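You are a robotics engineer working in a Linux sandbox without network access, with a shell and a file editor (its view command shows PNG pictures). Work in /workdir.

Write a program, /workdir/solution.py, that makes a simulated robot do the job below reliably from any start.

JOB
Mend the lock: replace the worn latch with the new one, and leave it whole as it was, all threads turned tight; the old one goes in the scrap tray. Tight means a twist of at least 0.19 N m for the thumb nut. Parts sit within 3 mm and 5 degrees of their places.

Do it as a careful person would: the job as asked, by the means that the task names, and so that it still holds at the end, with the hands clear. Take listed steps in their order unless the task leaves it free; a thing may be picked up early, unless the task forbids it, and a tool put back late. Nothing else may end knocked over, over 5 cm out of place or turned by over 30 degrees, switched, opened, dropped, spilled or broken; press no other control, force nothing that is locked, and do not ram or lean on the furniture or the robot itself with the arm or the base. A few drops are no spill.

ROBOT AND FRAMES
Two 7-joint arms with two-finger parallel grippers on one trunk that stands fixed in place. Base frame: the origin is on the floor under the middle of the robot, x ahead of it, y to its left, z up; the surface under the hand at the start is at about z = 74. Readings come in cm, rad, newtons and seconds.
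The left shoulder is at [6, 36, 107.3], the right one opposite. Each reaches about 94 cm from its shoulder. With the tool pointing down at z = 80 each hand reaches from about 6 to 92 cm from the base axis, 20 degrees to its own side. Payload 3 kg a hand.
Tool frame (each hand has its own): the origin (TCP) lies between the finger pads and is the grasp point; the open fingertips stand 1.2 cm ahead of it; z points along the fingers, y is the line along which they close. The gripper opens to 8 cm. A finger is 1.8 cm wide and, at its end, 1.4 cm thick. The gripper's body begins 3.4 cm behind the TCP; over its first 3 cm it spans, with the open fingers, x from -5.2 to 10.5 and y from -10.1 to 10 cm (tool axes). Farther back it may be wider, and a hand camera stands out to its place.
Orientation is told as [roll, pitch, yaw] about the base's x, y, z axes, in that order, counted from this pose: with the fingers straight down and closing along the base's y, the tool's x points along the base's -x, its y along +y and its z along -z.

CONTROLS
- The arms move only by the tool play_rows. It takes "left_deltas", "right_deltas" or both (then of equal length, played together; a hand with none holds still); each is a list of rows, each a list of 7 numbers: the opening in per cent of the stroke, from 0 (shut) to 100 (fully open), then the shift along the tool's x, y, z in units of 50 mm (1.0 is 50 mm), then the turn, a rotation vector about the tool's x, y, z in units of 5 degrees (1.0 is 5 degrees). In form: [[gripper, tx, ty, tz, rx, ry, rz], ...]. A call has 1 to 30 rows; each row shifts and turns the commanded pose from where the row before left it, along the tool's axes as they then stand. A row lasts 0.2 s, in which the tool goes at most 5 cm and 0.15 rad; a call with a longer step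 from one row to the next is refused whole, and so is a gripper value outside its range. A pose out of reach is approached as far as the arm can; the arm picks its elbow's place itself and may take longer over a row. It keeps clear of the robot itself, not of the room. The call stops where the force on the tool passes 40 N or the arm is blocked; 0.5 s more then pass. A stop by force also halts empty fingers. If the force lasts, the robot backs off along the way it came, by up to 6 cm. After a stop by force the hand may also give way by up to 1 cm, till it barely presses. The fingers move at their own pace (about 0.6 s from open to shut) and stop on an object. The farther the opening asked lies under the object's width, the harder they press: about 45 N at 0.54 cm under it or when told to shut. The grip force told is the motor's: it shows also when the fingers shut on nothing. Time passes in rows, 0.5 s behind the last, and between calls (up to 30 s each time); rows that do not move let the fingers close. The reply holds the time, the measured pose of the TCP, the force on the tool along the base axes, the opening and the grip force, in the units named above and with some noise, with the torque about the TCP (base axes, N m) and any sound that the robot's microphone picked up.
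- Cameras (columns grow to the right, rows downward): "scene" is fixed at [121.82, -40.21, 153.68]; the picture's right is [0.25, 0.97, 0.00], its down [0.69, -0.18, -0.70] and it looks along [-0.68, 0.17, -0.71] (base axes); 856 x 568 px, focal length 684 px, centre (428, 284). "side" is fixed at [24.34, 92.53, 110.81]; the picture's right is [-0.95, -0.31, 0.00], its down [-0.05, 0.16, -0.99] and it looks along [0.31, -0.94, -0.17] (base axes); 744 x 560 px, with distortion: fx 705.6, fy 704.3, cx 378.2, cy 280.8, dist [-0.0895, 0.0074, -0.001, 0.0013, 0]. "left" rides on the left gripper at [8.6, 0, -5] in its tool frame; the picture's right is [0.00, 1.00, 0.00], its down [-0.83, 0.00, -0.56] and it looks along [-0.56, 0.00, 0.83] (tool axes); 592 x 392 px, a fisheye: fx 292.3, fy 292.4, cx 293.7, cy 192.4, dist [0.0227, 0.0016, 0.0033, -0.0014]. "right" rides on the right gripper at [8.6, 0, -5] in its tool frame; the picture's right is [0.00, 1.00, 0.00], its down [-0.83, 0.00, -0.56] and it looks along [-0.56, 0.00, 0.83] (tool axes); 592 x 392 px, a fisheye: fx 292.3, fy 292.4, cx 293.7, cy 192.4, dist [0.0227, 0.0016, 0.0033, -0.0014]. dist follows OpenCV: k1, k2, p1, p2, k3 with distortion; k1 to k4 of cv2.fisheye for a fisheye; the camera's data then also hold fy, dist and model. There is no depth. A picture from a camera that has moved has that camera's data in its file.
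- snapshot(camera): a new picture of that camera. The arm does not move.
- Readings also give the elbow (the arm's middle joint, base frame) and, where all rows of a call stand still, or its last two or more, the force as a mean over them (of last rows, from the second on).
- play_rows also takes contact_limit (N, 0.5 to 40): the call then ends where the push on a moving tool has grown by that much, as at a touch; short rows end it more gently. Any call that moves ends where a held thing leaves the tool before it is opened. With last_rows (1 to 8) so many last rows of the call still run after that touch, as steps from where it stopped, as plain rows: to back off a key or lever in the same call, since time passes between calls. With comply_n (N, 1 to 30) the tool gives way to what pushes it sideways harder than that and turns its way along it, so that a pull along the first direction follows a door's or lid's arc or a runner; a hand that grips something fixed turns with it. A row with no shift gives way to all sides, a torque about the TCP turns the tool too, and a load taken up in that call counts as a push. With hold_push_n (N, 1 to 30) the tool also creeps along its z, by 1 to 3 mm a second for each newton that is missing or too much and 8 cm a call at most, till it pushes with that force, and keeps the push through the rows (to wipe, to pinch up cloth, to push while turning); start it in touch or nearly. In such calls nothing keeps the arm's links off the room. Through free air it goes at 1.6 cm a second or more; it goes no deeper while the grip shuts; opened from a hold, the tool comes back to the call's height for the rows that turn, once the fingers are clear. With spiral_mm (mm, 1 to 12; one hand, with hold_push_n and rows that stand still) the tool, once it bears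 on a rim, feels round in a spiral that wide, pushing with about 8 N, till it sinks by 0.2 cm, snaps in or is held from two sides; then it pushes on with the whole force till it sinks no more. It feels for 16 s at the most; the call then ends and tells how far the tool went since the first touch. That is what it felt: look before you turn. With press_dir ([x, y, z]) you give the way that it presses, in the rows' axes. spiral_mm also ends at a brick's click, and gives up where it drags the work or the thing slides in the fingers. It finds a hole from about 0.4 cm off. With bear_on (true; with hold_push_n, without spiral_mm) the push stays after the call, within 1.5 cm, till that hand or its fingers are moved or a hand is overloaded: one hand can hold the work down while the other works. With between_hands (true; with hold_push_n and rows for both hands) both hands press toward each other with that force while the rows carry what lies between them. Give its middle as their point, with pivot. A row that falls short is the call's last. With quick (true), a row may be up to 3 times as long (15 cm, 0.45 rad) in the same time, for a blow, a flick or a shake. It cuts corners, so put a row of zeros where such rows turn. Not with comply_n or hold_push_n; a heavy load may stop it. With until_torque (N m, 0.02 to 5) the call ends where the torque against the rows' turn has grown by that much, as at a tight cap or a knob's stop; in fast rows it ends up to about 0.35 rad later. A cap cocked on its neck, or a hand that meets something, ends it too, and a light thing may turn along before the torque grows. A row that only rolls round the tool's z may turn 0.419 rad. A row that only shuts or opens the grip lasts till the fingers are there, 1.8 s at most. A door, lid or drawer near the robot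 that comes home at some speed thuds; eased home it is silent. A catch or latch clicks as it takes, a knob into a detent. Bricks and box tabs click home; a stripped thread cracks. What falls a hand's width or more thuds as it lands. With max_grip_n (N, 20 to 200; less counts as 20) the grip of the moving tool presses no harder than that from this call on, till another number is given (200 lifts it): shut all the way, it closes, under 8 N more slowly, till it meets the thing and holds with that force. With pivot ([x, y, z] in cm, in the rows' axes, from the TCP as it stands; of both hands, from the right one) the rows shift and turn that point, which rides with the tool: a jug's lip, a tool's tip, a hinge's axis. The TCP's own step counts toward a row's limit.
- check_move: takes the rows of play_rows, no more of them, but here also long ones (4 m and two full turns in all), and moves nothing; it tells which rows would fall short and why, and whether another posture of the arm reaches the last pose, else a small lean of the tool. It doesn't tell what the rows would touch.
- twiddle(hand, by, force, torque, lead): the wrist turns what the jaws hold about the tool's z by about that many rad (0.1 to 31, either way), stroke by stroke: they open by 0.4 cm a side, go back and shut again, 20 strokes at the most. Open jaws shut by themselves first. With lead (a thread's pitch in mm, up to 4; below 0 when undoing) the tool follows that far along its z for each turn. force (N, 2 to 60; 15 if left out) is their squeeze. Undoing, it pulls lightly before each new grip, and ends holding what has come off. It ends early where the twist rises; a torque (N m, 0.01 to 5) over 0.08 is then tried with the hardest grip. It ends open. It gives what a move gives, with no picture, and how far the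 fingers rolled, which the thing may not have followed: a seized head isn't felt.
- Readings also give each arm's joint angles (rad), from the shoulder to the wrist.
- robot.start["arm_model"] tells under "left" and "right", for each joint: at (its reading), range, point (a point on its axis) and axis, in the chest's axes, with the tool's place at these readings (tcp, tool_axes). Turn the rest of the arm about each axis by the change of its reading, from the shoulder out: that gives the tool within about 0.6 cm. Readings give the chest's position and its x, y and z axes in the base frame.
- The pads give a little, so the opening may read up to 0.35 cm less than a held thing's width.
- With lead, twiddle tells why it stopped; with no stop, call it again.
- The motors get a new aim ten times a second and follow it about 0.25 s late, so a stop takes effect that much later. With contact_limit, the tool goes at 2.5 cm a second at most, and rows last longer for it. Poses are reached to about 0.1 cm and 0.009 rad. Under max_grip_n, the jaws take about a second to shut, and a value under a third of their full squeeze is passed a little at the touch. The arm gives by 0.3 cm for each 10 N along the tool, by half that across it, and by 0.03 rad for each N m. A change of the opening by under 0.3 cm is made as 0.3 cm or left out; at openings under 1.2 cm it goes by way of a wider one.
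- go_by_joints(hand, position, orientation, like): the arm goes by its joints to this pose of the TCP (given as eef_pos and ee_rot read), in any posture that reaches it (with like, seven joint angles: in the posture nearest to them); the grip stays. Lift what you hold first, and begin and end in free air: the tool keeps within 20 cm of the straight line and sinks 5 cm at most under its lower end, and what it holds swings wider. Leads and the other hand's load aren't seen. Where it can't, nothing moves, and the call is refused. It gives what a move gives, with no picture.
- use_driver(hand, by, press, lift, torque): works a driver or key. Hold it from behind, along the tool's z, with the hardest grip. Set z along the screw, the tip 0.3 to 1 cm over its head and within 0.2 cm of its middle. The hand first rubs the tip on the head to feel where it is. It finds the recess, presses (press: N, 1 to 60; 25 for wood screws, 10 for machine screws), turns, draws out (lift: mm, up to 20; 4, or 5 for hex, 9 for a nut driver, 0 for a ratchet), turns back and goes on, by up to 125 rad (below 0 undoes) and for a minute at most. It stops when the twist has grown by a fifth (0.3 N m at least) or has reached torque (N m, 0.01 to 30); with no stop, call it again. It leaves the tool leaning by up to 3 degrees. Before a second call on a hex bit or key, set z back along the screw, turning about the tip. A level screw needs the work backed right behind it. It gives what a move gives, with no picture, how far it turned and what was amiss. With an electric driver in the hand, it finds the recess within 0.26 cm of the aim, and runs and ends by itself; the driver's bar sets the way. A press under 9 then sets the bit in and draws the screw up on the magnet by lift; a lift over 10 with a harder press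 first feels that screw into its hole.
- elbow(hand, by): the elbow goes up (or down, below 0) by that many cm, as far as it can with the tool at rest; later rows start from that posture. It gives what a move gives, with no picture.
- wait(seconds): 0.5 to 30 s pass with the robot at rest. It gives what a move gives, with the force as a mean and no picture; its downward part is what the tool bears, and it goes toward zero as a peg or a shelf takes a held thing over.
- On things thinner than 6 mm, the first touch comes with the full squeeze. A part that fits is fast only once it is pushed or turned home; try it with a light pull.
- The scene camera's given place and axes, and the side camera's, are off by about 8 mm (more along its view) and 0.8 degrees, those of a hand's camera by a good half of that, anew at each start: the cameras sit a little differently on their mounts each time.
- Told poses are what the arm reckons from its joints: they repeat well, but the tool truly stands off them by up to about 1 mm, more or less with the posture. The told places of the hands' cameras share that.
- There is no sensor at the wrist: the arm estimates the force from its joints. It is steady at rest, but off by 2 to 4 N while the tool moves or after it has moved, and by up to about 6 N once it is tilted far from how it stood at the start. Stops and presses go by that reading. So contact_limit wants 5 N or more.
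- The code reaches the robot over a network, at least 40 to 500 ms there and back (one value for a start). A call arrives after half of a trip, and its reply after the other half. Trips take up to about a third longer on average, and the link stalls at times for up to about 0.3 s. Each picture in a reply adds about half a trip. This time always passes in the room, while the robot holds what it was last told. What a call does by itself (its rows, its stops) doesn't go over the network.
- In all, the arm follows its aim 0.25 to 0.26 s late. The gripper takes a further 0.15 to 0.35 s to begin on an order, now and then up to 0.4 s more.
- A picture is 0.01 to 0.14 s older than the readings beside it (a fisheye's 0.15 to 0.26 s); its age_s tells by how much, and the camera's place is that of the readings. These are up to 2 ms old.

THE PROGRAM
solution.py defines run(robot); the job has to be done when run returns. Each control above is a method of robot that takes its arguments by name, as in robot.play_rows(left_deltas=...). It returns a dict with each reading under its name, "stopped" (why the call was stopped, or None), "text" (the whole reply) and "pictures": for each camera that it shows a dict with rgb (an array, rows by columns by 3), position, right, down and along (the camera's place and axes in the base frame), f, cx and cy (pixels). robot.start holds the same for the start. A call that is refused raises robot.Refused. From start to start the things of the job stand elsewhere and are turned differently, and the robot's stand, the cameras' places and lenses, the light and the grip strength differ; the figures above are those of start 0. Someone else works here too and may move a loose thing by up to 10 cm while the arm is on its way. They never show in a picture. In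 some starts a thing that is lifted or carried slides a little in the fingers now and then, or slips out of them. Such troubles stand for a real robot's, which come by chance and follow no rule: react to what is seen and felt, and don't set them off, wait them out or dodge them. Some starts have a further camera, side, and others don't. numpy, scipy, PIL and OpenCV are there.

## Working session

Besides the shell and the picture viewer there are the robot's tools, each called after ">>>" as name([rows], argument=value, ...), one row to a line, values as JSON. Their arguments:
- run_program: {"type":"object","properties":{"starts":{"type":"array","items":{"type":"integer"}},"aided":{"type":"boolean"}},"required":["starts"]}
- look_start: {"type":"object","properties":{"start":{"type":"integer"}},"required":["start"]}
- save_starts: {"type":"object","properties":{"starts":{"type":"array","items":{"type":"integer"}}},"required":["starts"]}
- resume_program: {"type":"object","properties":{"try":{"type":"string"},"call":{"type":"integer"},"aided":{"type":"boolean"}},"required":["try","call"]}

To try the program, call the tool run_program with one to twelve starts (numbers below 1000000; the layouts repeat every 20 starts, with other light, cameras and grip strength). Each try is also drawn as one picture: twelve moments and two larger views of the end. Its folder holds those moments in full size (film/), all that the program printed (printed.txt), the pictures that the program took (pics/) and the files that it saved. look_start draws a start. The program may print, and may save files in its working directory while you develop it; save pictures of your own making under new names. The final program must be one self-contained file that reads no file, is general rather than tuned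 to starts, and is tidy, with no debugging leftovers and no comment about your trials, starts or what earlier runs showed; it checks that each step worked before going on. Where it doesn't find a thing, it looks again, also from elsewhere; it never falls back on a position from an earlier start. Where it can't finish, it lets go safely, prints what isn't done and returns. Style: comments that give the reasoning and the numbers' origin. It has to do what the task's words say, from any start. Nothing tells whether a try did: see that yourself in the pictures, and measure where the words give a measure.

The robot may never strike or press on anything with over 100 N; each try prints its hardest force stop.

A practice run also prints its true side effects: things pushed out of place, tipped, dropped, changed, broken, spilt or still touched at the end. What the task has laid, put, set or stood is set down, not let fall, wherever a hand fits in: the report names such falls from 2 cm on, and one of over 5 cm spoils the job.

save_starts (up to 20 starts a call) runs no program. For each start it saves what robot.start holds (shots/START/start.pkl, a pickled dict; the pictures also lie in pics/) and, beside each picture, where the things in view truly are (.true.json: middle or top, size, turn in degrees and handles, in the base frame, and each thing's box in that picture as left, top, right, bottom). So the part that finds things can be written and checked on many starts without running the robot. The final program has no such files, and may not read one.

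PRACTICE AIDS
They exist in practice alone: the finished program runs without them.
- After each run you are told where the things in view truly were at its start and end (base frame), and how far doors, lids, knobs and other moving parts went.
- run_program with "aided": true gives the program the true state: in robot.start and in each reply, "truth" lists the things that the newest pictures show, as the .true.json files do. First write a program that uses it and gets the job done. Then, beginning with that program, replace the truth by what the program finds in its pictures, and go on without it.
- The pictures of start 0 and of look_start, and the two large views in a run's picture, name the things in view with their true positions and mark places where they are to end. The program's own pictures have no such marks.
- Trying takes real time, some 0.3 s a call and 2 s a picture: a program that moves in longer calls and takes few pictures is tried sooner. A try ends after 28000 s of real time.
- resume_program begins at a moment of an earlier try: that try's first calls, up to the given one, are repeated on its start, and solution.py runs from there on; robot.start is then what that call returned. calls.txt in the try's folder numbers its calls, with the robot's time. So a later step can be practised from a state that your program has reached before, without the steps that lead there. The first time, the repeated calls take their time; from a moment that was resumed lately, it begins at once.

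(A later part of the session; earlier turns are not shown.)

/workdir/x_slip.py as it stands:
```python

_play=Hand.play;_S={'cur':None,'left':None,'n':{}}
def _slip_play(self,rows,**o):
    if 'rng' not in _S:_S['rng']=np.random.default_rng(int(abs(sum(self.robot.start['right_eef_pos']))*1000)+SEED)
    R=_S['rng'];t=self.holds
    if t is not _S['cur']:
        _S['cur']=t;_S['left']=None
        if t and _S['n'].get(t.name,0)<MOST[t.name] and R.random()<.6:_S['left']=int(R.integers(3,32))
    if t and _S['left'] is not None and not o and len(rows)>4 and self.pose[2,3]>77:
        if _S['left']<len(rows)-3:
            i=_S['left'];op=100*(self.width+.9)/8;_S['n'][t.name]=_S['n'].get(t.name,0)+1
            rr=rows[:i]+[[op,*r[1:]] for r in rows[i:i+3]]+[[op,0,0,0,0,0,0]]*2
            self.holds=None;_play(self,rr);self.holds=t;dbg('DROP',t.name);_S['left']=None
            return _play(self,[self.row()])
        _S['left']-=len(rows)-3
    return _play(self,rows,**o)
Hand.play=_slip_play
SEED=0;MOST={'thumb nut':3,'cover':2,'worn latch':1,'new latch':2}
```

```bash
cd /workdir && cat src/p3_hand.py src/p4_bench.py
```

```text
# ---------------------------------------------------------------------------
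# Moving a hand
# ---------------------------------------------------------------------------

class Trouble(Exception):
    """An attempt went wrong; the step may be tried again."""


class Stuck(Exception):
    """The job cannot go on."""


STROKE = 8.0             # the jaws' full opening
FINGERTIP = 1.26         # from the TCP to the finger ends
TOUCH = 6                # N: clear of the 2 to 4 N by which the force reading wanders
WRIST = (-3.55, 1.9)     # the last joint's range, less a margin
ARM_SPAN = 71.3          # shoulder to wrist: 71.9 cm by the arm model, less a margin
WRIST_OFFSET = (8.8, 20.7)   # the wrist lies this far inward of the tool's axis and behind the TCP
# The gripper's body and its camera form a cross; the figures are the description's.
BODY = np.array([[*xy, -3.4] for bar in (box(3.3, 10.1), rect(-5.2, 11.5, -3, 3))
                 for xy in (*bar, *along(bar, 2)[0])])


class Hand:
    """One arm and its gripper. `latest` is the newest reply, shared by both hands."""

    def __init__(self, robot, side, latest):
        self.robot, self.side, self.latest = robot, side, latest
        self.camera = Camera()
        self.sign = 1 if side == "right" else -1
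        self.shoulder = np.add(latest["chest position"], latest["arm_model"][side]["point"][0])
        self.parking = tool_pose((40, -50 * self.sign, 106), 0)
        self.stations = [tool_pose((x, -18 * self.sign, 106), 0) for x in (40, 64)]
        self.opening = STROKE
        self.holds = None

    @property
    def pose(self):
        turn = Rotation.from_euler("xyz", self.latest[self.side + "_ee_rot"])
        return pose(self.latest[self.side + "_eef_pos"], turn.as_matrix() @ DOWN)

    @property
    def width(self):
        return self.latest[self.side + "_grip_width"]

    def outline(self, opening):
        """Points on the underside of the fingers, the body and the camera, in the tool's frame."""
        fingers = [[x, side * (opening / 2 + y), z] for x in (-0.9, 0.9) for side in (-1, 1)
                   for y, z in ((0, FINGERTIP), (1.4, FINGERTIP), (2.4, -1.5))]
        return np.vstack([fingers, BODY])

    # -- what the arm can reach --

    def bearing(self, position):
        return np.arctan2(position[1] - self.shoulder[1], position[0] - self.shoulder[0])

    def wrist(self, T):
        """The last joint's angle at a pose: the tool's yaw counted from the arm's plane."""
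        middle = np.mean(WRIST)
        return middle + wrap(self.sign * (self.bearing(T[:3, 3]) - attitude(T)[0]) - middle)

    def at_wrist(self, position, angle):
        """The upright tool pose at which the last joint has this angle."""
        return tool_pose(position, self.bearing(position) - self.sign * angle)

    def span(self, T):
        """How far the wrist is from the shoulder at a pose."""
        axis, b = T[:3, 2], self.bearing(T[:3, 3])
        outward = np.array([np.cos(b), np.sin(b), 0])
        outward -= axis * (outward @ axis)
        wrist = T[:3, 3] - WRIST_OFFSET[0] * outward / norm(outward) - WRIST_OFFSET[1] * axis
        return norm(wrist - self.shoulder)

    def strain(self, T):
        """0 for an easy pose, 1 near a limit, infinite beyond one."""
        angle, span = self.wrist(T), self.span(T)
        if span > ARM_SPAN or not WRIST[0] < angle < WRIST[1] or norm(attitude(T)[1]) > 0.8:
            return np.inf
        return max(ramp(min(angle - WRIST[0], WRIST[1] - angle), 0.6, 0), 2 * ramp(span, ARM_SPAN - 4, ARM_SPAN))

    def leaned(self, T, most):
        """The pose tipped outward about the TCP, as little as brings it within reach."""
        b = self.bearing(T[:3, 3])
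        for angle in np.arange(0, most + 1e-6, 0.03):
            tipped = pose(T[:3, 3], (screw(rx=angle * np.sin(b), ry=-angle * np.cos(b)) @ T)[:3, :3])
            if self.span(tipped) <= ARM_SPAN - 1:
                break
        return tipped

    def drawn_in(self, T):
        """The pose, shifted toward the shoulder until it is within reach."""
        b = self.bearing(T[:3, 3])
        while self.span(T) > ARM_SPAN - 2:
            T = screw(-np.cos(b), -np.sin(b)) @ T
        return T

    # -- motion --

    def path(self, start, end, step):
        """Poses from start to end. Yaw is unwound, so that the wrist stays in its range."""
        a, b = (np.r_[T[:3, 3], self.bearing(T[:3, 3]) - self.sign * self.wrist(T), attitude(T)[1]]
                for T in (start, end))
        count = int(max(norm((b - a)[:3]) / step, norm((b - a)[3:]) / 0.14)) + 1
        return [tool_pose(c[:3], c[3], c[4:]) for c in np.linspace(a, b, count + 1)]

    def row(self, shift=(0, 0, 0), turn=(0, 0, 0)):
        """A row in play_rows' units, from a shift in cm and a turn in rad."""
        return [100 * self.opening / STROKE, *(float(x) / 5 for x in shift),
                *(float(x) / 5 for x in np.degrees(turn))]

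    def rows_through(self, targets, step):
        rows = []
        for start, end in zip([self.pose, *targets], targets):
            path = self.path(start, end, step)
            steps = [inv(A) @ B for A, B in zip(path, path[1:])]
            rows += [self.row(D[:3, 3], Rotation.from_matrix(D[:3, :3]).as_rotvec()) for D in steps]
        return rows

    def rows_rolling(self, angle, per_row, shift=(0, 0, 0)):
        """Rows that roll about the tool's z while it shifts along its present axes."""
        count = int(np.ceil(abs(angle) / per_row))
        return [self.row(put(screw(rz=-angle * k / count), shift) / count, (0, 0, angle / count))
                for k in range(count)]

    def play(self, rows, **options):
        """Plays rows; tells why they were stopped, or None."""
        for first in range(0, len(rows), 30):
            self.latest.update(self.robot.play_rows(**{self.side + "_deltas": rows[first:first + 30]}, **options))
            dbg_play(self, rows[first:first + 30], options)  #DBG
            if self.holds and self.width < 0.3:
                thing, self.holds = self.holds, None
                thing.pose = self.pose @ thing.grip
                raise Trouble(f"the {thing.name} slipped out of the fingers")
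            if self.latest["stopped"]:
                return self.latest["stopped"]
        return None

    def move(self, *targets, step=4.5, pause=0):
        """Goes through free air."""
        stopped = self.play(self.rows_through(targets, step) + [self.row()] * pause)
        if stopped or gap(self.pose, targets[-1])[0] > 1:
            raise Trouble(f"the {self.side} hand did not get where it was sent ({stopped})")

    def settle(self, target):
        """A move ends up to 1 mm off; repeating what is missing about halves that."""
        for _ in range(3):
            self.move(target, step=2)
            shift, turn = gap(self.pose, target)
            if shift < 0.07 and turn < 0.007:
                break

    def feel(self, target, limit=TOUCH):
        """Creeps to the target until a touch; tells how far short of it the tool stays.

        At 1 cm/s the stop's delay of 0.25 s adds less than 10 N. A stop counts only
        when a second try gets no farther, since the force reading is noisy.
        """
        short = np.inf
        for _ in range(5):
            stopped = self.play(self.rows_through([target], 0.2), contact_limit=limit)
            before, short = short, gap(self.pose, target)[0]
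            if not stopped or short < 0.1 or before - short < 0.1:
                break
        return short

    def lift(self, height):
        """Lifts gently; tells whether the load came free."""
        return not self.play(self.rows_through([raised(self.pose, height)], 0.4), contact_limit=20)

    def jaws(self, opening):
        self.opening = opening
        self.play([self.row()])

    def look(self, *targets, step=4.5):
        """A picture, after a pause: a fisheye's is up to 0.26 s older than the readings."""
        self.move(*(targets or [self.pose]), step=step, pause=2)
        reply = self.robot.snapshot(camera=self.side)
        dbg_look(self, reply)  #DBG
        return View(self.camera, reply["pictures"][self.side], self.pose, self.width)


# ---------------------------------------------------------------------------
# The bench: what lies where, and where a hand has room
# ---------------------------------------------------------------------------

class Thing:
    """Something on the bench. `levels` are the heights over the table at which it can lie flat."""

    def __init__(self, name, shape, levels=(0,), grasps=(), width=None, opening=None):
        self.name, self.shape, self.levels = name, shape, TABLE + np.array(levels)
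        self.grasps = grasps                        # tool poses in the thing's frame
        self.width, self.opening = width, opening   # of the jaws on it, and round it
        self.pose = None                            # where it was last seen or put
        self.grip = None                            # its pose in the tool's frame while held

    @property
    def centre(self):
        return put(self.pose, self.shape.centre)

    @property
    def stance(self):
        """How it lies on a level when it is laid down as it is: a latch has four sides for that."""
        if self.grasps is not LATCH_GRASPS:
            return screw()
        return min(ROLLS, key=lambda roll: tilt(self.pose @ inv(roll)))

    def lies_flat(self, level):
        return tilt(self.pose) < 0.1 and abs(self.pose[2, 3] - TABLE - level) < 0.25


# A nut is taken by its rim, the cover by its boss, a latch by its stem: best between the
# guides and the stud. The fingertips stay 2 mm over the level that the thing lies on.
GRASP_HEIGHT = 1.45
NUT_GRASPS = [tool_pose((0, 0, GRASP_HEIGHT), yaw) for yaw in np.arange(12) * np.pi / 6]
COVER_GRASPS = [tool_pose((*BOSS, 1.9), yaw) for yaw in (0, 0.6, -0.6, 1.6, -1.6, 2.4, -2.4, np.pi)]
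ROLLS = [about((0, 0, 0.55), screw(ry=k * np.pi / 2)) for k in range(4)]   # about a latch's stem
LATCH_GRASPS = [roll @ tool_pose((0, y, GRASP_HEIGHT), yaw)
                for roll in ROLLS for y in (-1.6, 0.2, -3, -4.4) for yaw in (np.pi / 2, -np.pi / 2)]

CELL = 0.5
XS, YS = np.arange(0, 120, CELL), np.arange(-80, 80, CELL)


def cells(points):
    index = np.rint((points[..., :2] - (XS[0], YS[0])) / CELL).astype(int)
    return np.clip(index, 0, (len(XS) - 1, len(YS) - 1))


def disc(radius):
    return cv2.getStructuringElement(cv2.MORPH_ELLIPSE, (2 * round(radius / CELL) + 1,) * 2)


def depth(relief, points):
    """How far the worst of the points lies under the relief."""
    return (relief[tuple(cells(points).T)] - points[:, 2]).max()


class Bench:
    def __init__(self):
        self.lock = Thing("lock", WHOLE_LOCK)
        self.rest = Thing("cover rest", REST)
        self.tray = Thing("scrap tray", TRAY)
        self.cover = Thing("cover", COVER, (0, REST_TOP, CASE_TOP), COVER_GRASPS, 2.88, 4.8)
        self.nuts = [Thing("thumb nut", NUT, (0, COVER_TOP), NUT_GRASPS, 2.5, 4.0) for _ in STUDS]
        self.worn, self.new = (
            Thing(name, shape, (0, TRAY_FLOOR, LATCH_SEAT[2, 3]), LATCH_GRASPS, 1.0, 2.6)
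            for name, shape in (("worn latch", WORN_LATCH), ("new latch", NEW_LATCH)))
        self.things = [self.lock, self.rest, self.tray, self.cover, *self.nuts, self.worn, self.new]
        self.bare = np.zeros((len(XS), len(YS)), bool)
        self.tall = np.zeros(self.bare.shape)

    def chart(self, views):
        """Maps the bare table. Whatever else is there and has no name, such as a standing
        leaflet, counts as tall and as 1.5 cm wider than it looks."""
        table = np.max([view.plan("table", XS, YS, TABLE, unseen=-1) for view in views], 0)
        self.bare = table > 0.7
        other = (table >= 0) & ~self.bare & (self.relief(1.5) == TABLE)
        other = cv2.morphologyEx(other.astype(np.uint8), cv2.MORPH_OPEN, disc(2))   # drops shadows
        self.tall = CELL * distance_transform_edt(cv2.dilate(other, disc(1.5)))

    def intrusion(self, points):
        """How far the worst of the points reaches into something tall, of up to 28 cm."""
        return (self.tall[tuple(cells(points).T)] * (points[:, 2] < TABLE + 28)).max()

    def relief(self, margin, without=()):
        """A map of heights, with the known things widened by the margin."""
        heights = np.zeros(self.bare.shape, np.float32)
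        bodies = [put(thing.pose, prism.corners) for thing in self.things
                  if thing.pose is not None and thing not in without for prism in thing.shape.prisms]
        for corners in sorted(bodies, key=lambda corners: corners[:, 2].max()):
            hull = cv2.convexHull(cells(corners)[:, ::-1].astype(np.int32))
            cv2.fillConvexPoly(heights, hull, corners[:, 2].max() - TABLE)
        return TABLE + cv2.dilate(heights, disc(margin))

    def free_places(self, thing, near, most=24):
        """Points of bare table with room for the thing and the fingers, the nearest first."""
        unnamed = cv2.morphologyEx((~self.bare).astype(np.uint8), cv2.MORPH_OPEN, disc(0.5))
        room = CELL * distance_transform_edt((unnamed == 0) & (self.relief(0, [thing]) == TABLE))
        points = grid(np.arange(38, 80, 3), np.arange(-55, 40, 3))
        room = room[tuple(cells(points).T)]
        points = points[room > min(norm(thing.shape.corners[:, :2], axis=1).max() + 4, room.max() - 1)]
        return points[np.argsort(norm(points - near[:2], axis=1))[:most]]

    def is_clear(self, view, thing, T):
        """Whether the table is still bare where the thing is to lie; the map learns it if not."""
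        ground = put(T, np.vstack([thing.shape.samples[:, :3], thing.shape.centre])) * (1, 1, 0) + (0, 0, TABLE)
        taken = view.colour_at("table", ground, unseen=1) < 0.3
        if taken.mean() > 0.1:
            self.bare &= view.plan("table", XS, YS, TABLE, unseen=1) > 0.3
        return taken.mean() <= 0.1

    # -- telling things in pictures --

    def is_lookalike(self, thing, T):
        """A nut is easily mistaken for its twin or for the cover's boss."""
        if thing.shape is not NUT:
            return False
        known = [nut.centre for nut in self.nuts if nut is not thing and nut.pose is not None]
        known.append(put(self.cover.pose, (*BOSS, 1.2)))
        return min(norm(put(T, NUT.centre) - point) for point in known) < 1.8

    def match(self, thing, views, guesses, spread, reaches=WIDE):
        """The best fit from any of the guesses, and its merit: edges and colour both count."""
        best, best_merit = None, 0
        for guess in guesses:
            T, support = fit(views, thing.shape, guess, spread, reaches)
            colour = np.mean([view.resemblance(thing.shape.pattern[:1], T) for view in views])
            merit = support * ramp(colour, 0.2, 0.7)
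            if merit > best_merit and thing.shape.underside(T) > TABLE - 0.4 and not self.is_lookalike(thing, T):
                best, best_merit = T, merit
        return best, best_merit

    def recognise(self, thing, view):
        """Whether one picture shows the thing where it should be; if so, its pose is refined."""
        T, merit = self.match(thing, [view], [thing.pose], ON_A_LEVEL)
        dbg('   recognise', thing.name, dp(T), merit)  #DBG
        if merit < 0.45 or gap(T, thing.pose)[0] > 1.5:
            return False
        thing.pose = T
        return True

    def examine(self, thing, views, expected):
        """The thing's pose by close pictures from two sides, wherever and however it has
        fallen, or None. A right fit has a merit of about 0.85, a wrong one up to 0.6."""
        shape = thing.shape
        T, merit = self.match(thing, views, [expected @ turn for turn in shape.tumbles], ANYHOW)
        dbg('   expected', thing.name, dp(T), merit)  #DBG
        if merit < 0.75:
            spots = [s for level in (np.arange(0, 5, 1.1) if thing.grasps else [0])
                     for s in spot(views, shape, TABLE + level, expected[:2, 3], 13, 3)]
            spots = [S for _, S in sorted(spots, key=lambda s: -s[0]) if not self.is_lookalike(thing, S)]
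            guesses = [S @ turn for S in spots[:7] for turn in shape.tumbles]
            T, merit = max((T, merit), self.match(thing, views, guesses, ANYHOW), key=lambda pair: pair[1])
            if merit > 0.3:
                T, merit = self.match(thing, views, [T @ turn for turn in shape.tumbles], ANYHOW)
            dbg('   searched', thing.name, dp(T), merit)  #DBG
        if merit < 0.5:
            return None
        # Lying flat on a known level is the likelier story, if it fits about as well.
        level = min(thing.levels, key=lambda level: abs(level - T[2, 3]))
        flat, flat_merit = self.match(thing, views, [screw(*T[:2, 3], level, rz=heading(T))], ON_A_LEVEL, NEAR)
        dbg('   flat', dp(flat), flat_merit)  #DBG
        return flat if flat_merit > merit - 0.07 and gap(flat, T)[1] < 0.2 else T

    def search(self, thing, views, centre=(60, 0), radius=45):
        """Places at which pictures from afar may show the thing, the likeliest first."""
        found = []
        for view in views:
            for score, S in spot([view], thing.shape, TABLE, centre, radius, 6):
                # A pattern hardly tells head from tail.
                T, merit = self.match(thing, [view], [S, S @ screw(rz=np.pi)], ON_A_LEVEL, NEAR)
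                if merit > 0:
                    found.append((score * merit, T))
        return sorted(found, key=lambda pair: -pair[0])
```

```bash
cd /workdir && cat src/p5_handling.py
```

```text
# ---------------------------------------------------------------------------
# Finding, taking, carrying and setting down
# ---------------------------------------------------------------------------

def cheapest(options, most):
    """The first of some options, each a tuple that begins with its cost."""
    return sorted(options, key=lambda option: option[0])[:most]


class Worker:
    """Both hands at the bench. One is out over the table at a time; the other is parked."""

    def __init__(self, robot):
        latest = dict(robot.start)
        self.right, self.left = (Hand(robot, side, latest) for side in ("right", "left"))
        self.hand = self.right
        self.bench = Bench()
        self.failed_grasps = []

    # -- getting about --

    def load(self):
        """Points of the working hand and of what it holds, in the tool's frame."""
        hand, thing = self.hand, self.hand.holds
        if thing is None:
            return hand.outline(hand.opening)
        skin = np.vstack([thing.shape.corners, thing.shape.samples[::3, :3]])
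        return np.vstack([hand.outline(hand.width), put(thing.grip, skin)])

    def route(self, target):
        """Poses to the target that stay low but clear everything by 1.8 cm, since a load may
        slide down by over 1 cm. Round something tall, the route bends back toward the robot."""
        hand, points = self.hand, self.load()
        relief = self.bench.relief(2, [hand.holds])
        routes = []
        for back in (0, 6, 12, 20):
            stops = [hand.pose, *([screw(-back) @ T for T in (hand.pose, target)] if back else []), target]
            path = [hand.pose] + [T for a, b in zip(stops, stops[1:]) for T in hand.path(a, b, 2.9)[1:]]
            # Rising two rows early and sinking two late makes up for the corners that the arm cuts.
            lifts = maximum_filter1d([max(0, depth(relief, put(T, points)) + 1.8) for T in path], 5)
            path = [raised(T, lift) for T, lift in zip(path, lifts)]
            intrusions = [self.bench.intrusion(put(T, points)) for T in path]
            routes.append((10 * max(intrusions) + sum(intrusions) + back / 2, path))
        return [*min(routes, key=lambda route: route[0])[1], target]

    def travel(self, target):
        self.hand.move(*self.route(target), step=3.5)

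    def look_from(self, target):
        """Goes there and takes a picture; what is held is measured anew, since it may slide."""
        view = self.hand.look(*self.route(target), step=3.5)
        if self.hand.holds:
            self.measure_grip(view)
        return view

    def vantage(self, target):
        """The nearest pose to the target that is within reach and clear of tall things."""
        target = self.hand.drawn_in(target)
        shifted = [screw(-back) @ target for back in range(12)]
        return min(shifted, key=lambda T: self.bench.intrusion(put(T, self.load())))

    def look_at(self, point, height, wrist=0):
        """A picture with the point in its clear part, between the top rim and the fingers."""
        above = self.hand.at_wrist(np.add(point, (0, 0, height)), wrist)
        return self.look_from(self.vantage(above @ screw(max(0, 0.5 * height - 5))))

    def use(self, hand):
        if hand is not self.hand:
            self.travel(self.hand.parking)
            self.hand = hand
        if not hand.camera.calibrated:
            self.calibrate()

    # -- finding --

    def note_place(self, thing, views):
        thing.pose = next((T for merit, T in self.bench.search(thing, views) if merit > 0.3), None)

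    def survey(self):
        """Looks the bench over from high up with both hands, and finds the lock."""
        bench, views = self.bench, []
        for hand, other in ((self.left, self.right), (self.right, self.left)):
            other.move(other.parking)
            views += [hand.look(station) for station in hand.stations]
        for thing in (bench.lock, bench.tray, bench.rest, bench.new):
            self.note_place(thing, views)
        for y in (0, -40):
            if bench.lock.pose is None:
                views.append(self.right.look(tool_pose((50, y, 106), 0)))
                self.note_place(bench.lock, views[-1:])
        if bench.lock.pose is None:
            raise Stuck("the lock is nowhere to be seen")
        bench.chart(views)
        dbg_chart(bench)  #DBG
        self.use(self.right)

    def calibrate(self):
        """The camera sits up to 5 mm and half a degree off its told place, too much for the
        fits of this job. Views of the lock from four sides give its pose and the mount."""
        hand, lock = self.hand, self.bench.lock
        over = lock.pose[:3, 3] + (0, 0, 15)
        views = [self.look_from(self.vantage(hand.at_wrist(over, angle) @ screw(y=aside)))
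                 for angle, aside in ((1.5, 5), (0, -5), (-1.5, 5), (-3, -5))]
        views.append(self.look_at(lock.pose[:3, 3], 30))
        if hand is self.right:   # the first to see the lock from near; the left takes its word
            guess, spread = fit(views[-1:], lock.shape, lock.pose, ON_A_LEVEL, WIDE)[0], ON_A_LEVEL
        else:
            guess, spread = lock.pose, PINNED
        # The lock has many parallel edges, so the fit is begun from several mounts.
        camera, trials = hand.camera, []
        for shift in np.vstack([np.zeros(3), 0.5 * np.eye(3), -0.5 * np.eye(3)]):
            camera.mount = NOMINAL_MOUNT @ screw(*shift)
            trials.append((*fit(views, lock.shape, guess, spread, (20, *WIDE), calibrate=True), camera.mount))
        found, support, camera.mount = max(trials, key=lambda trial: trial[1])
        dbg('calibrated', hand.side, dp(found), [round(float(t[1]), 2) for t in trials], dd(inv(NOMINAL_MOUNT) @ camera.mount))  #DBG
        if support < 0.6:
            raise Trouble(f"the {hand.side} camera's pictures do not fit the lock")
        camera.calibrated = True
        if hand is self.right:
            lock.pose = found

    def lock_in(self, view):
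        """The lock's pose as this view has it, so that the view's own small errors cancel."""
        lock = self.bench.lock
        found, support = fit([view], lock.shape, lock.pose, PINNED, NEAR)
        dbg('   lock_in', dp(found), support)  #DBG
        return found if support > 0.5 else lock.pose

    def confirm(self, thing, guess):
        """Looks at a place from close by; a thing that is merely near it gets looks of its own."""
        for _ in range(3):
            centre = put(guess, thing.shape.centre)
            views = [self.look_at(centre, 11, wrist) for wrist in (0.6, -0.7)]
            guess = self.bench.examine(thing, views, guess)
            if guess is None:
                return False
            if norm(put(guess, thing.shape.centre) - centre) < 3:
                thing.pose = guess
                return True
        return False

    def find(self, thing):
        """Looks where the thing last was, then round about from higher up, then everywhere."""
        def tracked_down(view, *area):
            return any(self.confirm(thing, T) for _, T in self.bench.search(thing, [view], *area)[:3])

        last = thing.pose
        if last is not None and self.confirm(thing, last):
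            return
        for wrist in (0, -1.5) if last is not None else ():
            if tracked_down(self.look_at((*last[:2, 3], TABLE), 26, wrist), last[:2, 3], 25):
                return
        for hand in (self.right, self.left):
            self.use(hand)
            if any(tracked_down(self.look_from(station)) for station in hand.stations):
                return
        raise Trouble(f"the {thing.name} is nowhere to be seen")

    def measure_grip(self, view):
        """Checks how the held thing sits. The pads let it slide down and turn about the tool's y.
        One picture tells that to about 3 mm, so a smaller change is not believed."""
        thing = self.hand.holds
        fits = []
        for turn, slide in itertools.product((0, 0.25, -0.25, 0.6, -0.6), (0, 0.5, 1, 1.5)):
            guess = view.tool @ screw(z=slide, ry=turn) @ thing.grip
            fits.append(fit([view], thing.shape, guess, (0.15, 0.05, 0.3, 0.02, 0.1, 0.02), WIDE, view.tool))
            if fits[0][1] > 0.75:
                break
        found, support = max(fits, key=lambda pair: pair[1])
        shift, turn = gap(inv(thing.grip), inv(found) @ view.tool)
        dbg('   grip', thing.name, dp(found), 'change', dd(inv(view.tool) @ found @ inv(thing.grip)), 'support %.2f %.2f' % (fits[0][1], support), 'SLID' * bool(support > 0.55 and (shift > 0.35 or turn > 0.08)))  #DBG
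        if support > 0.55 and (shift > 0.35 or turn > 0.08):
            thing.grip = inv(view.tool) @ found
        view.screens.append((thing.grip, thing.shape.prisms))

    # -- choosing how --

    def effort(self, hand, thing, T, relief, lean=0):
        """What it costs to have the tool at a pose: strain, lean, the depth of any clash, and
        having failed there before."""
        tipped = hand.leaned(T, lean)
        strain = hand.strain(tipped)
        if np.isinf(strain):
            return strain
        points = put(tipped, hand.outline(thing.opening))
        clash = max(0, depth(relief, points)) + 3 * self.bench.intrusion(points)
        failures = sum(max(gap(T, failed)) < 0.45 for failed in self.failed_grasps)
        return strain + 8 * gap(T, tipped)[1] + clash + 2 * failures

    def plan(self, thing, goals, hands, grasps, lean):
        """The best hand and grasp for the way to one of the goals. Where reach or the wrist's
        range forbid that, also a pose on the table from which it can be done."""
        relief = self.bench.relief(0.5, [thing])

        def cost_at(hand, T, grasp, lean=0):
            return self.effort(hand, thing, T @ grasp, relief, lean) + 0.25 * (hand is self.left)

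        def usable(T, grasps):
            """The grasps that come from above, each with a small price for its rank."""
            return enumerate(grasp for grasp in grasps if (T @ grasp)[2, 2] < -0.7)

        endings = [(min(cost_at(hand, goal, grasp, lean) for goal in goals) + 0.05 * rank, hand, grasp)
                   for hand in hands for rank, grasp in usable(goals[0], grasps)]
        beginnings = [(cost_at(hand, thing.pose, grasp) + 0.05 * rank, hand, grasp)
                      for hand in (self.right, self.left) for rank, grasp in usable(thing.pose, thing.grasps)]

        if not beginnings:
            raise Trouble(f"the {thing.name} lies so that no grasp fits")

        def finish(start):
            return min(((cost + cost_at(hand, start, grasp), hand, grasp)
                        for cost, hand, grasp in cheapest(endings, 8)), key=lambda way: way[0])

        ways = [(cost + cost_at(hand, thing.pose, grasp), hand, grasp, None) for cost, hand, grasp in endings]
        handling = 2.5   # the price of setting down and taking up once more
        if min(way[0] for way in ways) > handling + cheapest(beginnings, 1)[0][0] + cheapest(endings, 1)[0][0]:
            middle = (thing.pose[:3, 3] + goals[0][:3, 3]) / 2
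            for rank, place in enumerate(self.bench.free_places(thing, middle)):
                for yaw in np.arange(8) * np.pi / 4:
                    stop = screw(*place, TABLE, rz=yaw) @ thing.stance
                    rest_of_way = handling + 0.03 * rank + finish(stop)[0]
                    ways += [(cost + cost_at(hand, stop, grasp) + rest_of_way, hand, grasp, stop)
                             for cost, hand, grasp in cheapest(beginnings, 8)]
        cost, hand, grasp, stop = cheapest(ways, 1)[0]
        dbg('plan', thing.name, dp(thing.pose), 'cost', cost, hand.side, dd(grasp @ pose(axes=DOWN)), 'stop', dp(stop))  #DBG
        if not np.isfinite(cost):
            raise Trouble(f"the {thing.name} is out of reach")
        return hand, grasp, stop

    def best_goal(self, goals, lean):
        """The goal to which the hand brings what it holds most easily."""
        hand, thing = self.hand, self.hand.holds
        relief = self.bench.relief(0.5, [thing])
        return min(goals, key=lambda goal: self.effort(hand, thing, goal @ inv(thing.grip), relief, lean))

    # -- taking and leaving --

    def pick(self, thing, grasp):
        """Takes a thing after a last look from above the grasp, and lifts it by 3 cm."""
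        hand, bench = self.hand, self.bench
        hand.jaws(STROKE)
        if not bench.recognise(thing, self.look_from(raised(thing.pose @ grasp, 7))):
            self.failed_grasps.append(thing.pose @ grasp)
            raise Trouble(f"the {thing.name} is no longer where it was")
        target = thing.pose @ grasp
        # Between the walls of the case or of the tray the jaws open no more than they must.
        roomy = depth(bench.relief(0.5, [thing]), put(target, hand.outline(thing.opening))) < 0
        hand.jaws(thing.opening if roomy else thing.width + 0.7)
        hand.settle(backed(target, 2.5))
        short = hand.feel(target)
        if short < 0.4:   # enough of the pads is beside the thing
            hand.settle(target if short < 0.2 else backed(hand.pose, 0.1))
            hand.jaws(0)
        if short >= 0.4 or abs(hand.width - thing.width) > 0.25:
            self.failed_grasps.append(target)
            raise Trouble(f"the fingers got no hold of the {thing.name}")
        # The jaws have drawn it to their middle.
        thing.grip = inv(hand.pose) @ thing.pose
        thing.grip = screw(y=-put(thing.grip, grasp[:3, 3])[1]) @ thing.grip
        hand.holds = thing
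        if not hand.lift(3):
            self.failed_grasps.append(target)
            self.release(thing.width + 0.7)
            raise Trouble(f"the {thing.name} catches on something")

    def fetch(self, thing, goals, hands, grasps, lean=0):
        """Gets the thing into a hand that can bring it to one of the goals."""
        for _ in range(3):
            hand, grasp, stop = self.plan(thing, goals, hands, grasps, lean)
            self.use(hand)
            self.pick(thing, grasp)
            if stop is None:
                return
            self.set_down([stop])
            self.find(thing)
        raise Trouble(f"the {thing.name} could not be turned the right way")

    def release(self, opening):
        hand, thing = self.hand, self.hand.holds
        thing.pose, hand.holds = hand.pose @ thing.grip, None
        hand.jaws(opening)
        hand.move(raised(hand.pose, 4), step=1.5)
        hand.jaws(STROKE)

    def set_down(self, goals, lean=0, on=None):
        """Sets the held thing down at one of the goals: poses on the table, or in the frame
        of the thing `on` which it is to lie. A look first shows that the place is as it was."""
        hand, bench, thing = self.hand, self.bench, self.hand.holds
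        frame = screw() if on is None else on.pose
        goal = self.best_goal([frame @ goal for goal in goals], lean)
        view = self.look_from(raised(hand.leaned(goal @ inv(thing.grip), lean), 2.5 if on is None else 4.5))
        if on is None and not bench.is_clear(view, thing, goal):
            raise Trouble(f"the place for the {thing.name} is taken")
        if on is not None:
            if not (bench.recognise(on, view) or self.confirm(on, on.pose)):
                raise Trouble(f"the {on.name} is no longer where it was")
            goal = self.best_goal([on.pose @ goal for goal in goals], lean)
        target = hand.leaned(goal @ inv(thing.grip), lean)
        target = raised(target, thing.shape.underside(goal) - put(target, self.load())[:, 2].min())
        if on is not None:
            self.travel(raised(target, 4.5))
        hand.move(raised(target, 2.5 if on is None else 4), step=1.5)
        # A load that has slid down unseen touches early; a rim in the way does so sooner still.
        if hand.feel(raised(target, -0.8)) > 0.8 + 1.7:
            raise Trouble(f"the {thing.name} met something on its way down")
        self.release(thing.width + 0.9)

    def lay_aside(self):
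        """Lays the held thing on a free bit of table near by: flat if the tool can lean
        that far, and otherwise as it hangs."""
        hand, thing = self.hand, self.hand.holds
        thing.pose = hand.pose @ thing.grip
        places = self.bench.free_places(thing, thing.pose[:3, 3], 8)
        goals = [screw(*place, TABLE, rz=heading(thing.pose) + turn) @ thing.stance
                 for place in places for turn in (0, 1, -1, 2, -2)]
        goals += [thing.shape.resting(hand.at_wrist((*place, 0), 0) @ thing.grip, TABLE) for place in places]
        self.set_down(goals)

    def let_go(self):
        """Ends a failed attempt with the working hand empty and clear of everything."""
        hand = self.hand
        for _ in range(4):
            try:
                if hand.holds is None:
                    hand.jaws(min(hand.width + 0.7, STROKE))
                hand.move(raised(hand.pose, max(0, TABLE + 9 - hand.pose[2, 3])), step=1)
                if hand.holds:
                    self.lay_aside()
                return hand.jaws(STROKE)
            except Trouble as trouble:
                print(f"Trouble: {trouble}.")
                dbg('TROUBLE in let_go', trouble)  #DBG
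        # No chosen place would do: it is lowered onto whatever lies under it.
        if hand.holds:
            hand.feel(raised(hand.pose, TABLE - hand.pose[2, 3]))
            self.release(hand.holds.opening)
```

```bash
cd /workdir && cat src/p6_job.py src/dbg.py src/x_slip.py build.py lg.sh ed.py; ls src runs | head -80
```

```text
# ---------------------------------------------------------------------------
# The job
# ---------------------------------------------------------------------------

TURN = 2 * np.pi
THREAD_TURNS = 6.0   # from tight to free
TIGHT = 0.36         # N m: the 0.19 asked, 0.1 for the wrist's own friction, and a margin


# How far the tool can be tipped about its y over the table before its body or camera touch.
LEANS = (0, 0.77, -0.42)


def places_in_tray():
    """Poses for a latch at which it and the fingers on it keep 5 mm from the tray's walls."""
    fingers = np.c_[box(3.2, 0.9) + LATCH_GRASPS[0][:2, 3], np.zeros(4)]
    places = [screw(x, y, TRAY_FLOOR, rz=yaw + flip) for x, y, yaw, flip in itertools.product(
        (0, 0.7, -0.7), (0, 0.9, -0.9), (0, 0.25, -0.25, 0.5, -0.5), (0, np.pi))]
    return [T for T in places
            if (abs(put(T, np.vstack([WORN_LATCH.corners, fingers]))[:, :2]) < np.subtract(TRAY_INSIDE, 0.5)).all()]


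class Job(Worker):
    """Each step makes one attempt, and is true once its result has been seen or felt."""

    def locate(self, thing):
        """Finds a thing for the right hand, which does the fine work."""
        self.use(self.right)
        self.find(thing)
        self.use(self.right)

    def work_in(self, target, within):
        """Lowers a part into a close fit; tells whether it gets within that height of the target.
        The arm's scatter of 1 mm is about the fits' play, so a part that lands on an edge
        is stirred under a light, growing push until it is held from the side."""
        hand = self.hand
        for radius in (0.15, 0.3, None):
            height = hand.feel(raised(target, -0.4)) - 0.4
            dbg('   work in', height, (hand.pose[:2, 3] - target[:2, 3]))  #DBG
            if height < within or radius is None:
                return height < within
            ring = oval((0, 0), radius, corners=10)
            hand.play(hand.rows_through([screw(x, y, -0.15 - 0.02 * k) @ hand.pose for k, (x, y) in enumerate(ring)],
                                        0.12), contact_limit=14)
            target = pose((*hand.pose[:2, 3], target[2, 3]), target[:3, :3])

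    # -- thumb nuts --

    def nut_seat(self, lock_pose, k):
        return lock_pose @ screw(*STUDS[k], COVER_TOP)

    def height_on_stud(self, k):
        """How far over the cover the nut was seen on its stud, or None if it is elsewhere."""
        on_seat = inv(self.nut_seat(self.bench.lock.pose, k)) @ self.bench.nuts[k].pose
        if tilt(on_seat) < 0.25 and norm(on_seat[:2, 3]) < 0.4 and on_seat[2, 3] < 0.95:
            return np.clip(on_seat[2, 3], 0, PITCH * THREAD_TURNS)
        return None

    def stand_up(self, nut):
        """Brings a stray nut to the table, and as near to upright as the tool's lean allows.
        That is 68 degrees, from where it falls into its next stance: so one that lies on
        its head takes two rounds, by way of its side."""
        relief = self.bench.relief(0.5, [nut])
        axis, rim = nut.pose[:3, 2], put(nut.pose, (0, 0, NUT_RIM))
        yaws = np.arctan2(axis[1], axis[0]) + np.arange(0, TURN, np.pi / 6 if abs(axis[2]) > 0.97 else np.pi)
        places = self.bench.free_places(nut, rim, 40)
        height = 1.75   # of the TCP, for the corners of leaning fingers to clear the ground

        def options(hand, upright_poses):
            return [(self.effort(hand, nut, T @ screw(ry=lean), relief) + 0.2 * abs(lean) + 0.5 * (hand is self.left),
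                     T @ screw(ry=lean)) for T in upright_poses for lean in LEANS]

        ways = []
        for hand in (self.right, self.left):
            starts = options(hand, [tool_pose((*rim[:2], NUT.underside(nut.pose) + height), yaw) for yaw in yaws])
            ends = options(hand, [hand.at_wrist((*place, TABLE + height), wrist)
                                  for place in places for wrist in (0, 0.7, -0.7)])
            ways += [(a + b + 1.5 * tilt(end @ inv(start) @ nut.pose), hand, start, end)
                     for a, start in starts for b, end in ends]
        cost, hand, start, end = cheapest(ways, 1)[0]
        dbg('stand up', dp(nut.pose), cost, dp(end @ inv(start) @ nut.pose), attitude(start), attitude(end))  #DBG
        if np.isinf(cost):
            raise Trouble("the thumb nut is out of reach")
        self.use(hand)
        goal = NUT.resting(end @ inv(start) @ nut.pose, TABLE)
        self.pick(nut, inv(nut.pose) @ start)
        self.set_down([goal])

    def wrist_room(self, seat):
        """The wrist's angles between which the hand can turn over a stud and hit nothing."""
        centre = seat[:3, 3] + (0, 0, GRASP_HEIGHT)
        ends = []
        for limit in (WRIST[0] + 0.25, WRIST[1] - 0.15):
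            angles = np.linspace(0.5 * np.sign(limit), limit, 20)
            clear = [self.bench.intrusion(put(self.hand.at_wrist(centre, angle), BODY)) == 0 for angle in angles]
            ends.append(angles[max(0, np.cumprod(clear).sum() - 1)])
        return ends

    def roll(self, angle, position, per_row=0.4, **options):
        """Rolls the tool about its own axis while the TCP goes to the position."""
        hand = self.hand
        return hand.play(hand.rows_rolling(angle, per_row, put(inv(hand.pose), position)), **options)

    def comes_off(self):
        """A pull of 2 mm: a nut on its thread holds the hand back, with about 7 N."""
        hand = self.hand
        before = hand.pose[2, 3]
        hand.play([hand.row((0, 0, -0.2)), hand.row(), hand.row()])
        rise = hand.pose[2, 3] - before
        hand.play([hand.row((0, 0, 0.2))])
        return rise > 0.13

    def grip_nut(self, seat, height, angle):
        """Opens, rolls the wrist to the angle, and grips the nut that stands at the height."""
        hand, nut = self.hand, self.bench.nuts[0]
        target = hand.at_wrist(seat[:3, 3] + (0, 0, GRASP_HEIGHT + height), angle)
        hand.jaws(nut.width + 1.1)
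        if abs(angle - hand.wrist(hand.pose)) > 0.05:
            self.roll(angle - hand.wrist(hand.pose), target[:3, 3])
        hand.settle(target)
        hand.jaws(0)
        if abs(hand.width - nut.width) > 0.25:
            raise Trouble("the fingers did not close on the thumb nut")

    def reach_for_nut(self, k, angle):
        """Lowers the open fingers round the nut on its stud; gives the nut's seat."""
        hand = self.hand
        over = hand.at_wrist(self.bench.nuts[k].pose[:3, 3] + (0, 0, GRASP_HEIGHT), angle)
        seat = self.nut_seat(self.lock_in(self.look_from(raised(over, 7))), k)
        over[:2, 3] = seat[:2, 3]
        hand.jaws(self.bench.nuts[k].opening)
        hand.settle(raised(over, 2.5))
        if hand.feel(over) > 0.25:
            raise Trouble("the fingers met something over the thumb nut")
        return seat

    def unscrew(self, k, height):
        hand, nut = self.hand, self.bench.nuts[k]
        low, high = self.wrist_room(nut.pose)
        seat = self.reach_for_nut(k, high)
        lead = PITCH * (high - low) / TURN
        for rise in np.arange(height, 2 * THREAD_TURNS * PITCH, lead):
            self.grip_nut(seat, min(rise, THREAD_TURNS * PITCH), high)
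            # 1 mm more than the lead keeps a light pull on, so that a free nut stays off the thread.
            self.roll(low - high, hand.pose[:3, 3] + (0, 0, lead + 0.1))
            if self.comes_off():
                nut.grip, hand.holds = inv(NUT_GRASPS[0]), nut
                if hand.lift(1.5):
                    return
                hand.holds = None
        raise Trouble("the thumb nut does not come off")

    def take_nut_off(self, k):
        nut = self.bench.nuts[k]
        self.locate(nut)
        if nut.lies_flat(0):
            return True
        height = self.height_on_stud(k)
        if height is None:
            return self.stand_up(nut)
        self.unscrew(k, height)
        self.bench.lock.shape = CLOSED_LOCK
        # Between the lock and the robot it is out of the way of the other parts.
        places = self.bench.free_places(nut, self.hand.pose[:3, 3] - (10, 0, 0), 4)
        self.set_down([self.hand.at_wrist((*place, TABLE + GRASP_HEIGHT), 0) @ nut.grip for place in places])

    def start_nut(self, k):
        """Takes the nut, sets it on its stud and turns it until the thread holds; gives the
        nut's seat and how far it was turned."""
        bench, hand, nut = self.bench, self.right, self.bench.nuts[k]
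        seat = self.nut_seat(bench.lock.pose, k)
        low, high = self.wrist_room(seat)
        upright = hand.at_wrist(seat[:3, 3] + (0, 0, GRASP_HEIGHT), low)
        self.fetch(nut, [upright @ inv(grasp) for grasp in nut.grasps], [hand], nut.grasps)
        for _ in range(3):
            seat = self.nut_seat(self.lock_in(self.look_from(raised(upright, 3))), k)
            if tilt(upright @ nut.grip) > 0.1:
                raise Trouble("the thumb nut sits askew in the fingers")
            target = screw(*(seat[:3, 3] - (upright @ nut.grip)[:3, 3])) @ upright
            hand.settle(raised(target, 1.5))
            # The stud's tip is 1.2 cm over the cover, the start of its thread 0.6.
            if self.work_in(target, 0.95):
                self.roll(high - low, hand.pose[:3, 3] - (0, 0, 0.1 + PITCH * (high - low) / TURN))
                if not self.comes_off():
                    nut.pose, hand.holds = seat, None
                    return seat, high - low
            hand.lift(1.5)
        raise Trouble("the thumb nut does not take the thread")

    def tighten(self, seat, turned):
        """Turns the nut home, slowly toward the end, since a stop takes a quarter second. The
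        torque reading is noisy, so tight is when three fresh grips in a row are stopped."""
        hand = self.hand
        low, high = self.wrist_room(seat)
        stops = 0
        while stops < 3 and turned < (THREAD_TURNS + 3) * TURN:
            left = max(0, THREAD_TURNS * TURN - turned)
            if left > 2 and not stops:
                start, angle, per_row = low, min(high - low, left - 1), 0.4
            else:
                start, angle, per_row = -0.5, 1.0, 0.04
            self.grip_nut(seat, PITCH * left / TURN, start)
            end = hand.pose[:3, 3] - (0, 0, PITCH * angle / TURN)
            stops = stops + 1 if self.roll(angle, end, per_row, until_torque=TIGHT) else 0
            turned += hand.wrist(hand.pose) - start
            dbg('tighten', turned / TURN, hand.wrist(hand.pose) - start, stops)  #DBG
        hand.jaws(self.bench.nuts[0].opening)
        hand.move(raised(hand.pose, 3), step=1.5)
        return stops == 3

    def nut_height(self, seat):
        """How far a nut stands over the cover, by a touch on its top beside the hole."""
        hand = self.hand
        target = hand.at_wrist(seat[:3, 3] + (0, 0, NUT_HEIGHT + FINGERTIP), 0)
        self.travel(raised(target, 1.5))
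        hand.jaws(1.3)
        height = hand.feel(raised(target, -0.5)) - 0.5
        hand.move(raised(target, 2))
        hand.jaws(STROKE)
        dbg('nut height', height)  #DBG
        return height

    def screw_nut_on(self, k):
        nut = self.bench.nuts[k]
        self.locate(nut)
        height = self.height_on_stud(k)
        if height is not None:
            seat, turned = self.reach_for_nut(k, 0), (THREAD_TURNS - height / PITCH) * TURN
        elif nut.lies_flat(0) or nut.lies_flat(COVER_TOP):
            seat, turned = self.start_nut(k)
        else:
            return self.stand_up(nut)
        return self.tighten(seat, turned) and abs(self.nut_height(seat)) < 0.25

    # -- cover and latches --

    def lies_at(self, thing, place):
        """In its place in the lock, within two thirds of the 3 mm and 5 degrees that the job allows."""
        shift, turn = gap(thing.pose, self.bench.lock.pose @ place)
        return shift < 0.2 and turn < 0.06

    def take_cover_off(self):
        bench, cover = self.bench, self.bench.cover
        self.locate(cover)
        if cover.lies_flat(REST_TOP) or cover.lies_flat(0):
            bench.lock.shape = OPEN_LOCK
            return True
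        self.locate(bench.rest)
        places = [screw(z=REST_TOP, rz=yaw) for yaw in (0, np.pi)]
        self.fetch(cover, [bench.rest.pose @ place for place in places], [self.right], cover.grasps)
        self.set_down(places, on=bench.rest)

    def scrap_worn_latch(self):
        bench, worn = self.bench, self.bench.worn
        self.find(bench.tray)
        self.find(worn)
        corners = put(inv(bench.tray.pose) @ worn.pose, worn.shape.corners)
        if (abs(corners) < (*np.add(TRAY_INSIDE, 0.3), TRAY_TOP)).all():
            return True
        places = [place @ worn.stance for place in places_in_tray()]
        self.fetch(worn, [bench.tray.pose @ place for place in places], [self.right, self.left], worn.grasps, 0.35)
        self.set_down(places, 0.35, bench.tray)

    def insert(self, place, clear):
        """Lowers the held thing to its place in the lock and lets go, from a height at which
        it is clear of all that it has to pass."""
        hand, thing = self.hand, self.hand.holds
        for _ in range(2):
            view = self.look_from(raised(self.bench.lock.pose @ place @ inv(thing.grip), clear + 1))
            target = self.lock_in(view) @ place @ inv(thing.grip)
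            if norm(attitude(target)[1]) > 0.2:
                raise Trouble(f"the {thing.name} sits askew in the fingers")
            hand.settle(raised(target, clear))
            if self.work_in(target, 0.3):
                return self.release(thing.width + 0.7)
            hand.lift(clear)
        raise Trouble(f"the {thing.name} does not go into its place")

    def fit_new_latch(self):
        bench, new = self.bench, self.bench.new
        self.locate(new)
        if self.lies_at(new, LATCH_SEAT):
            return True
        # With the camera toward the tail, the tail and its guides are in the picture.
        self.fetch(new, [bench.lock.pose @ LATCH_SEAT], [self.right], new.grasps[:1])
        self.insert(LATCH_SEAT, 2.2)

    def put_cover_on(self):
        bench, cover, place = self.bench, self.bench.cover, screw(z=CASE_TOP)
        self.locate(cover)
        if self.lies_at(cover, place):
            bench.lock.shape = CLOSED_LOCK
            return True
        self.fetch(cover, [bench.lock.pose @ place], [self.right], cover.grasps)
        self.insert(place, 1.9)

    # -- the whole --

    def look_over(self):
        self.survey()
        bench, lock = self.bench, self.bench.lock.pose
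        bench.cover.pose, bench.worn.pose = lock @ screw(z=CASE_TOP), lock @ LATCH_SEAT
        for k, nut in enumerate(bench.nuts):
            nut.pose = self.nut_seat(lock, k)
        return True

    def persist(self, step, *arguments):
        for _ in range(14):
            try:
                if step(*arguments):
                    return
            except Trouble as trouble:
                print(f"Trouble: {trouble}.")
                dbg('TROUBLE', trouble)  #DBG
                self.let_go()
        raise Stuck("too many attempts failed")

    def do(self):
        steps = [("find the lock", self.look_over),
                 ("take the first thumb nut off", self.take_nut_off, 0),
                 ("take the second thumb nut off", self.take_nut_off, 1),
                 ("take the cover off", self.take_cover_off),
                 ("put the worn latch in the scrap tray", self.scrap_worn_latch),
                 ("fit the new latch", self.fit_new_latch),
                 ("put the cover on", self.put_cover_on),
                 ("screw the first thumb nut on", self.screw_nut_on, 0),
                 ("screw the second thumb nut on", self.screw_nut_on, 1)]
        try:
            while steps:
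                dbg('STEP', steps[0][0])  #DBG
                self.persist(*steps[0][1:])
                steps.pop(0)
            print("The lock is mended.")
        except (Stuck, Trouble) as reason:
            print(f"Stopped: {reason}. Not done: {'; '.join(step[0] for step in steps)}.")
        try:
            self.travel(self.hand.parking)
        except Trouble as trouble:
            print(f"Trouble: {trouble}.")


def run(robot):
    Job(robot).do()
import pickle as _pk, time as _tm, traceback as _tb
_LOG=[];_LOOKS=[];_T={'t':0}
def dbg(*a):
    with open('log.txt','a') as f: f.write('%6.1f '%_T['t']+' '.join(str(np.round(x,3).tolist()) if isinstance(x,(np.ndarray,np.floating,float)) else str(x) for x in a)+'\n')
def dp(T):
    if T is None: return 'None'
    tilt=np.degrees(np.arccos(min(1,T[2,2])));return '(%.2f %.2f %.2f y%.1f t%.1f)'%(*T[:3,3],np.degrees(np.arctan2(T[1,0],T[0,0])),tilt)
def dbg_play(h,rows,options):
    L=h.latest;_T['t']=L['time_s'];s=h.side;_T['n']=_T.get('n',0)+1
    snd=[l for l in L['text'].split('\n') if not l.startswith(('left','right','chest','time','stopped'))]
    dbg('  #%d'%_T['n'],s[0],len(rows),options or '',L[s+'_eef_pos'],L[s+'_ee_rot'],'F',L.get(s+'_force'),'tz',L[s+'_ft_torque'][2],'w',L[s+'_grip_width'],L[s+'_gripper_force'],'j',L[s+'_joint angles'][2],L[s+'_joint angles'][6],('STOP '+L['stopped'][:110]) if L['stopped'] else '',' '.join(snd)[:150])
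def dbg_look(h,reply):
    _T['n']=_T.get('n',0)+1
    p=reply['pictures'][h.side];k=len(_LOOKS);_LOOKS.append(1)
    _pk.dump(dict(side=h.side,tool=h.pose,width=h.width,mount=h.camera.mount,table=h.camera.table_colour,truth=reply.get('truth'),pic={**p,'rgb':cv2.imencode('.png',p['rgb'])[1]}),open('look%03d.pk'%k,'wb'))
    dbg('  #%d'%_T['n'],'LOOK',k,*['%s%s y%s t%s'%(t['name'][:5],t['centre'],t['yaw']+90,t.get('tilt')) for t in reply.get('truth') or [] if 'centre' in t and 'yaw' in t and any(n in t['name'] for n in ('latch','nut','cover','tray'))])
def dbg_chart(b):
    r=b.relief(0.5);im=np.dstack([b.bare*120,np.clip((r-TABLE)*40,0,255),(b.tall>0)*255]).astype(np.uint8)
    cv2.imwrite('chart.png',cv2.resize(im[::-1,::-1],None,fx=2,fy=2,interpolation=cv2.INTER_NEAREST))
    dbg('chart',*[t.name+dp(t.pose) for t in b.things])
_run=run
def run(robot):
    try:_run(robot)
    except Exception:
        dbg(_tb.format_exc());print(_tb.format_exc()[-700:])
def dd(D): return '[%.2f %.2f %.2f | %.1f %.1f %.1f]'%(*D[:3,3],*np.degrees(Rotation.from_matrix(D[:3,:3]).as_rotvec()))
import sys,re
final=len(sys.argv)>1 and sys.argv[1]=='final'
P=['p0_doc','p1_geometry','p2_vision','p3_hand','p4_bench','p5_handling','p6_job']
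s=''.join(open(f'/workdir/src/{p}.py').read() for p in P)
if final: s=''.join(l for l in s.splitlines(True) if not l.rstrip().endswith('#DBG'))
else: s+='\n'+open('/workdir/src/dbg.py').read()+(open(sys.argv[1]).read() if len(sys.argv)>1 else '')
compile(s,'solution.py','exec');open('/workdir/solution.py','w').write(s);print(len(s.splitlines()),'lines')
#!/bin/bash
# short view of a run's log: lg.sh runs/NNN_startS [pattern]
sed -n '/chart/,$p' $1/log.txt | grep -v '^ *[0-9.]*   #' | grep -v 'cand.*False' | grep -E "${2:-.}" | cut -c1-${3:-170}
g,v,h,b,w,j=['/workdir/src/'+n+'.py' for n in ('p1_geometry','p2_vision','p3_hand','p4_bench','p5_handling','p6_job')]
def sub(f,a,b):
    s=open(f).read();assert s.count(a)==1,(f,a,s.count(a));open(f,'w').write(s.replace(a,b))
def between(f,a,z,new):
    s=open(f).read();assert s.count(a)==1,(f,a,s.count(a));i=s.index(a);k=s.index(z,i+1) if z else len(s);open(f,'w').write(s[:i]+new+s[k:])
runs:
002_start0
003_start0
004_start0
005_start0
006_start0
007_start0
008_start0
009_start0
010_start0
011_start0
012_start0
013_start0
013_start1
013_start10
013_start11
013_start13
013_start14
013_start18
013_start19
013_start3
013_start4
013_start6
013_start7
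014_start1
015_start0
015_start1
015_start14
016_start12
016_start2
016_start5
016_start8
017_start0
017_start1
017_start10
017_start11
017_start2
017_start3
017_start4
017_start5
017_start6
017_start7
017_start8
017_start9
018_start11
018_start12
018_start13
018_start15
018_start16
018_start17
018_start18
018_start19

src:
collect.py
dbg.py
p0_doc.py
p1_geometry.py
p2_vision.py
p3_hand.py
p4_bench.py
p5_handling.py
p6_job.pycat: src/x_slip.py: No such file or directory
```

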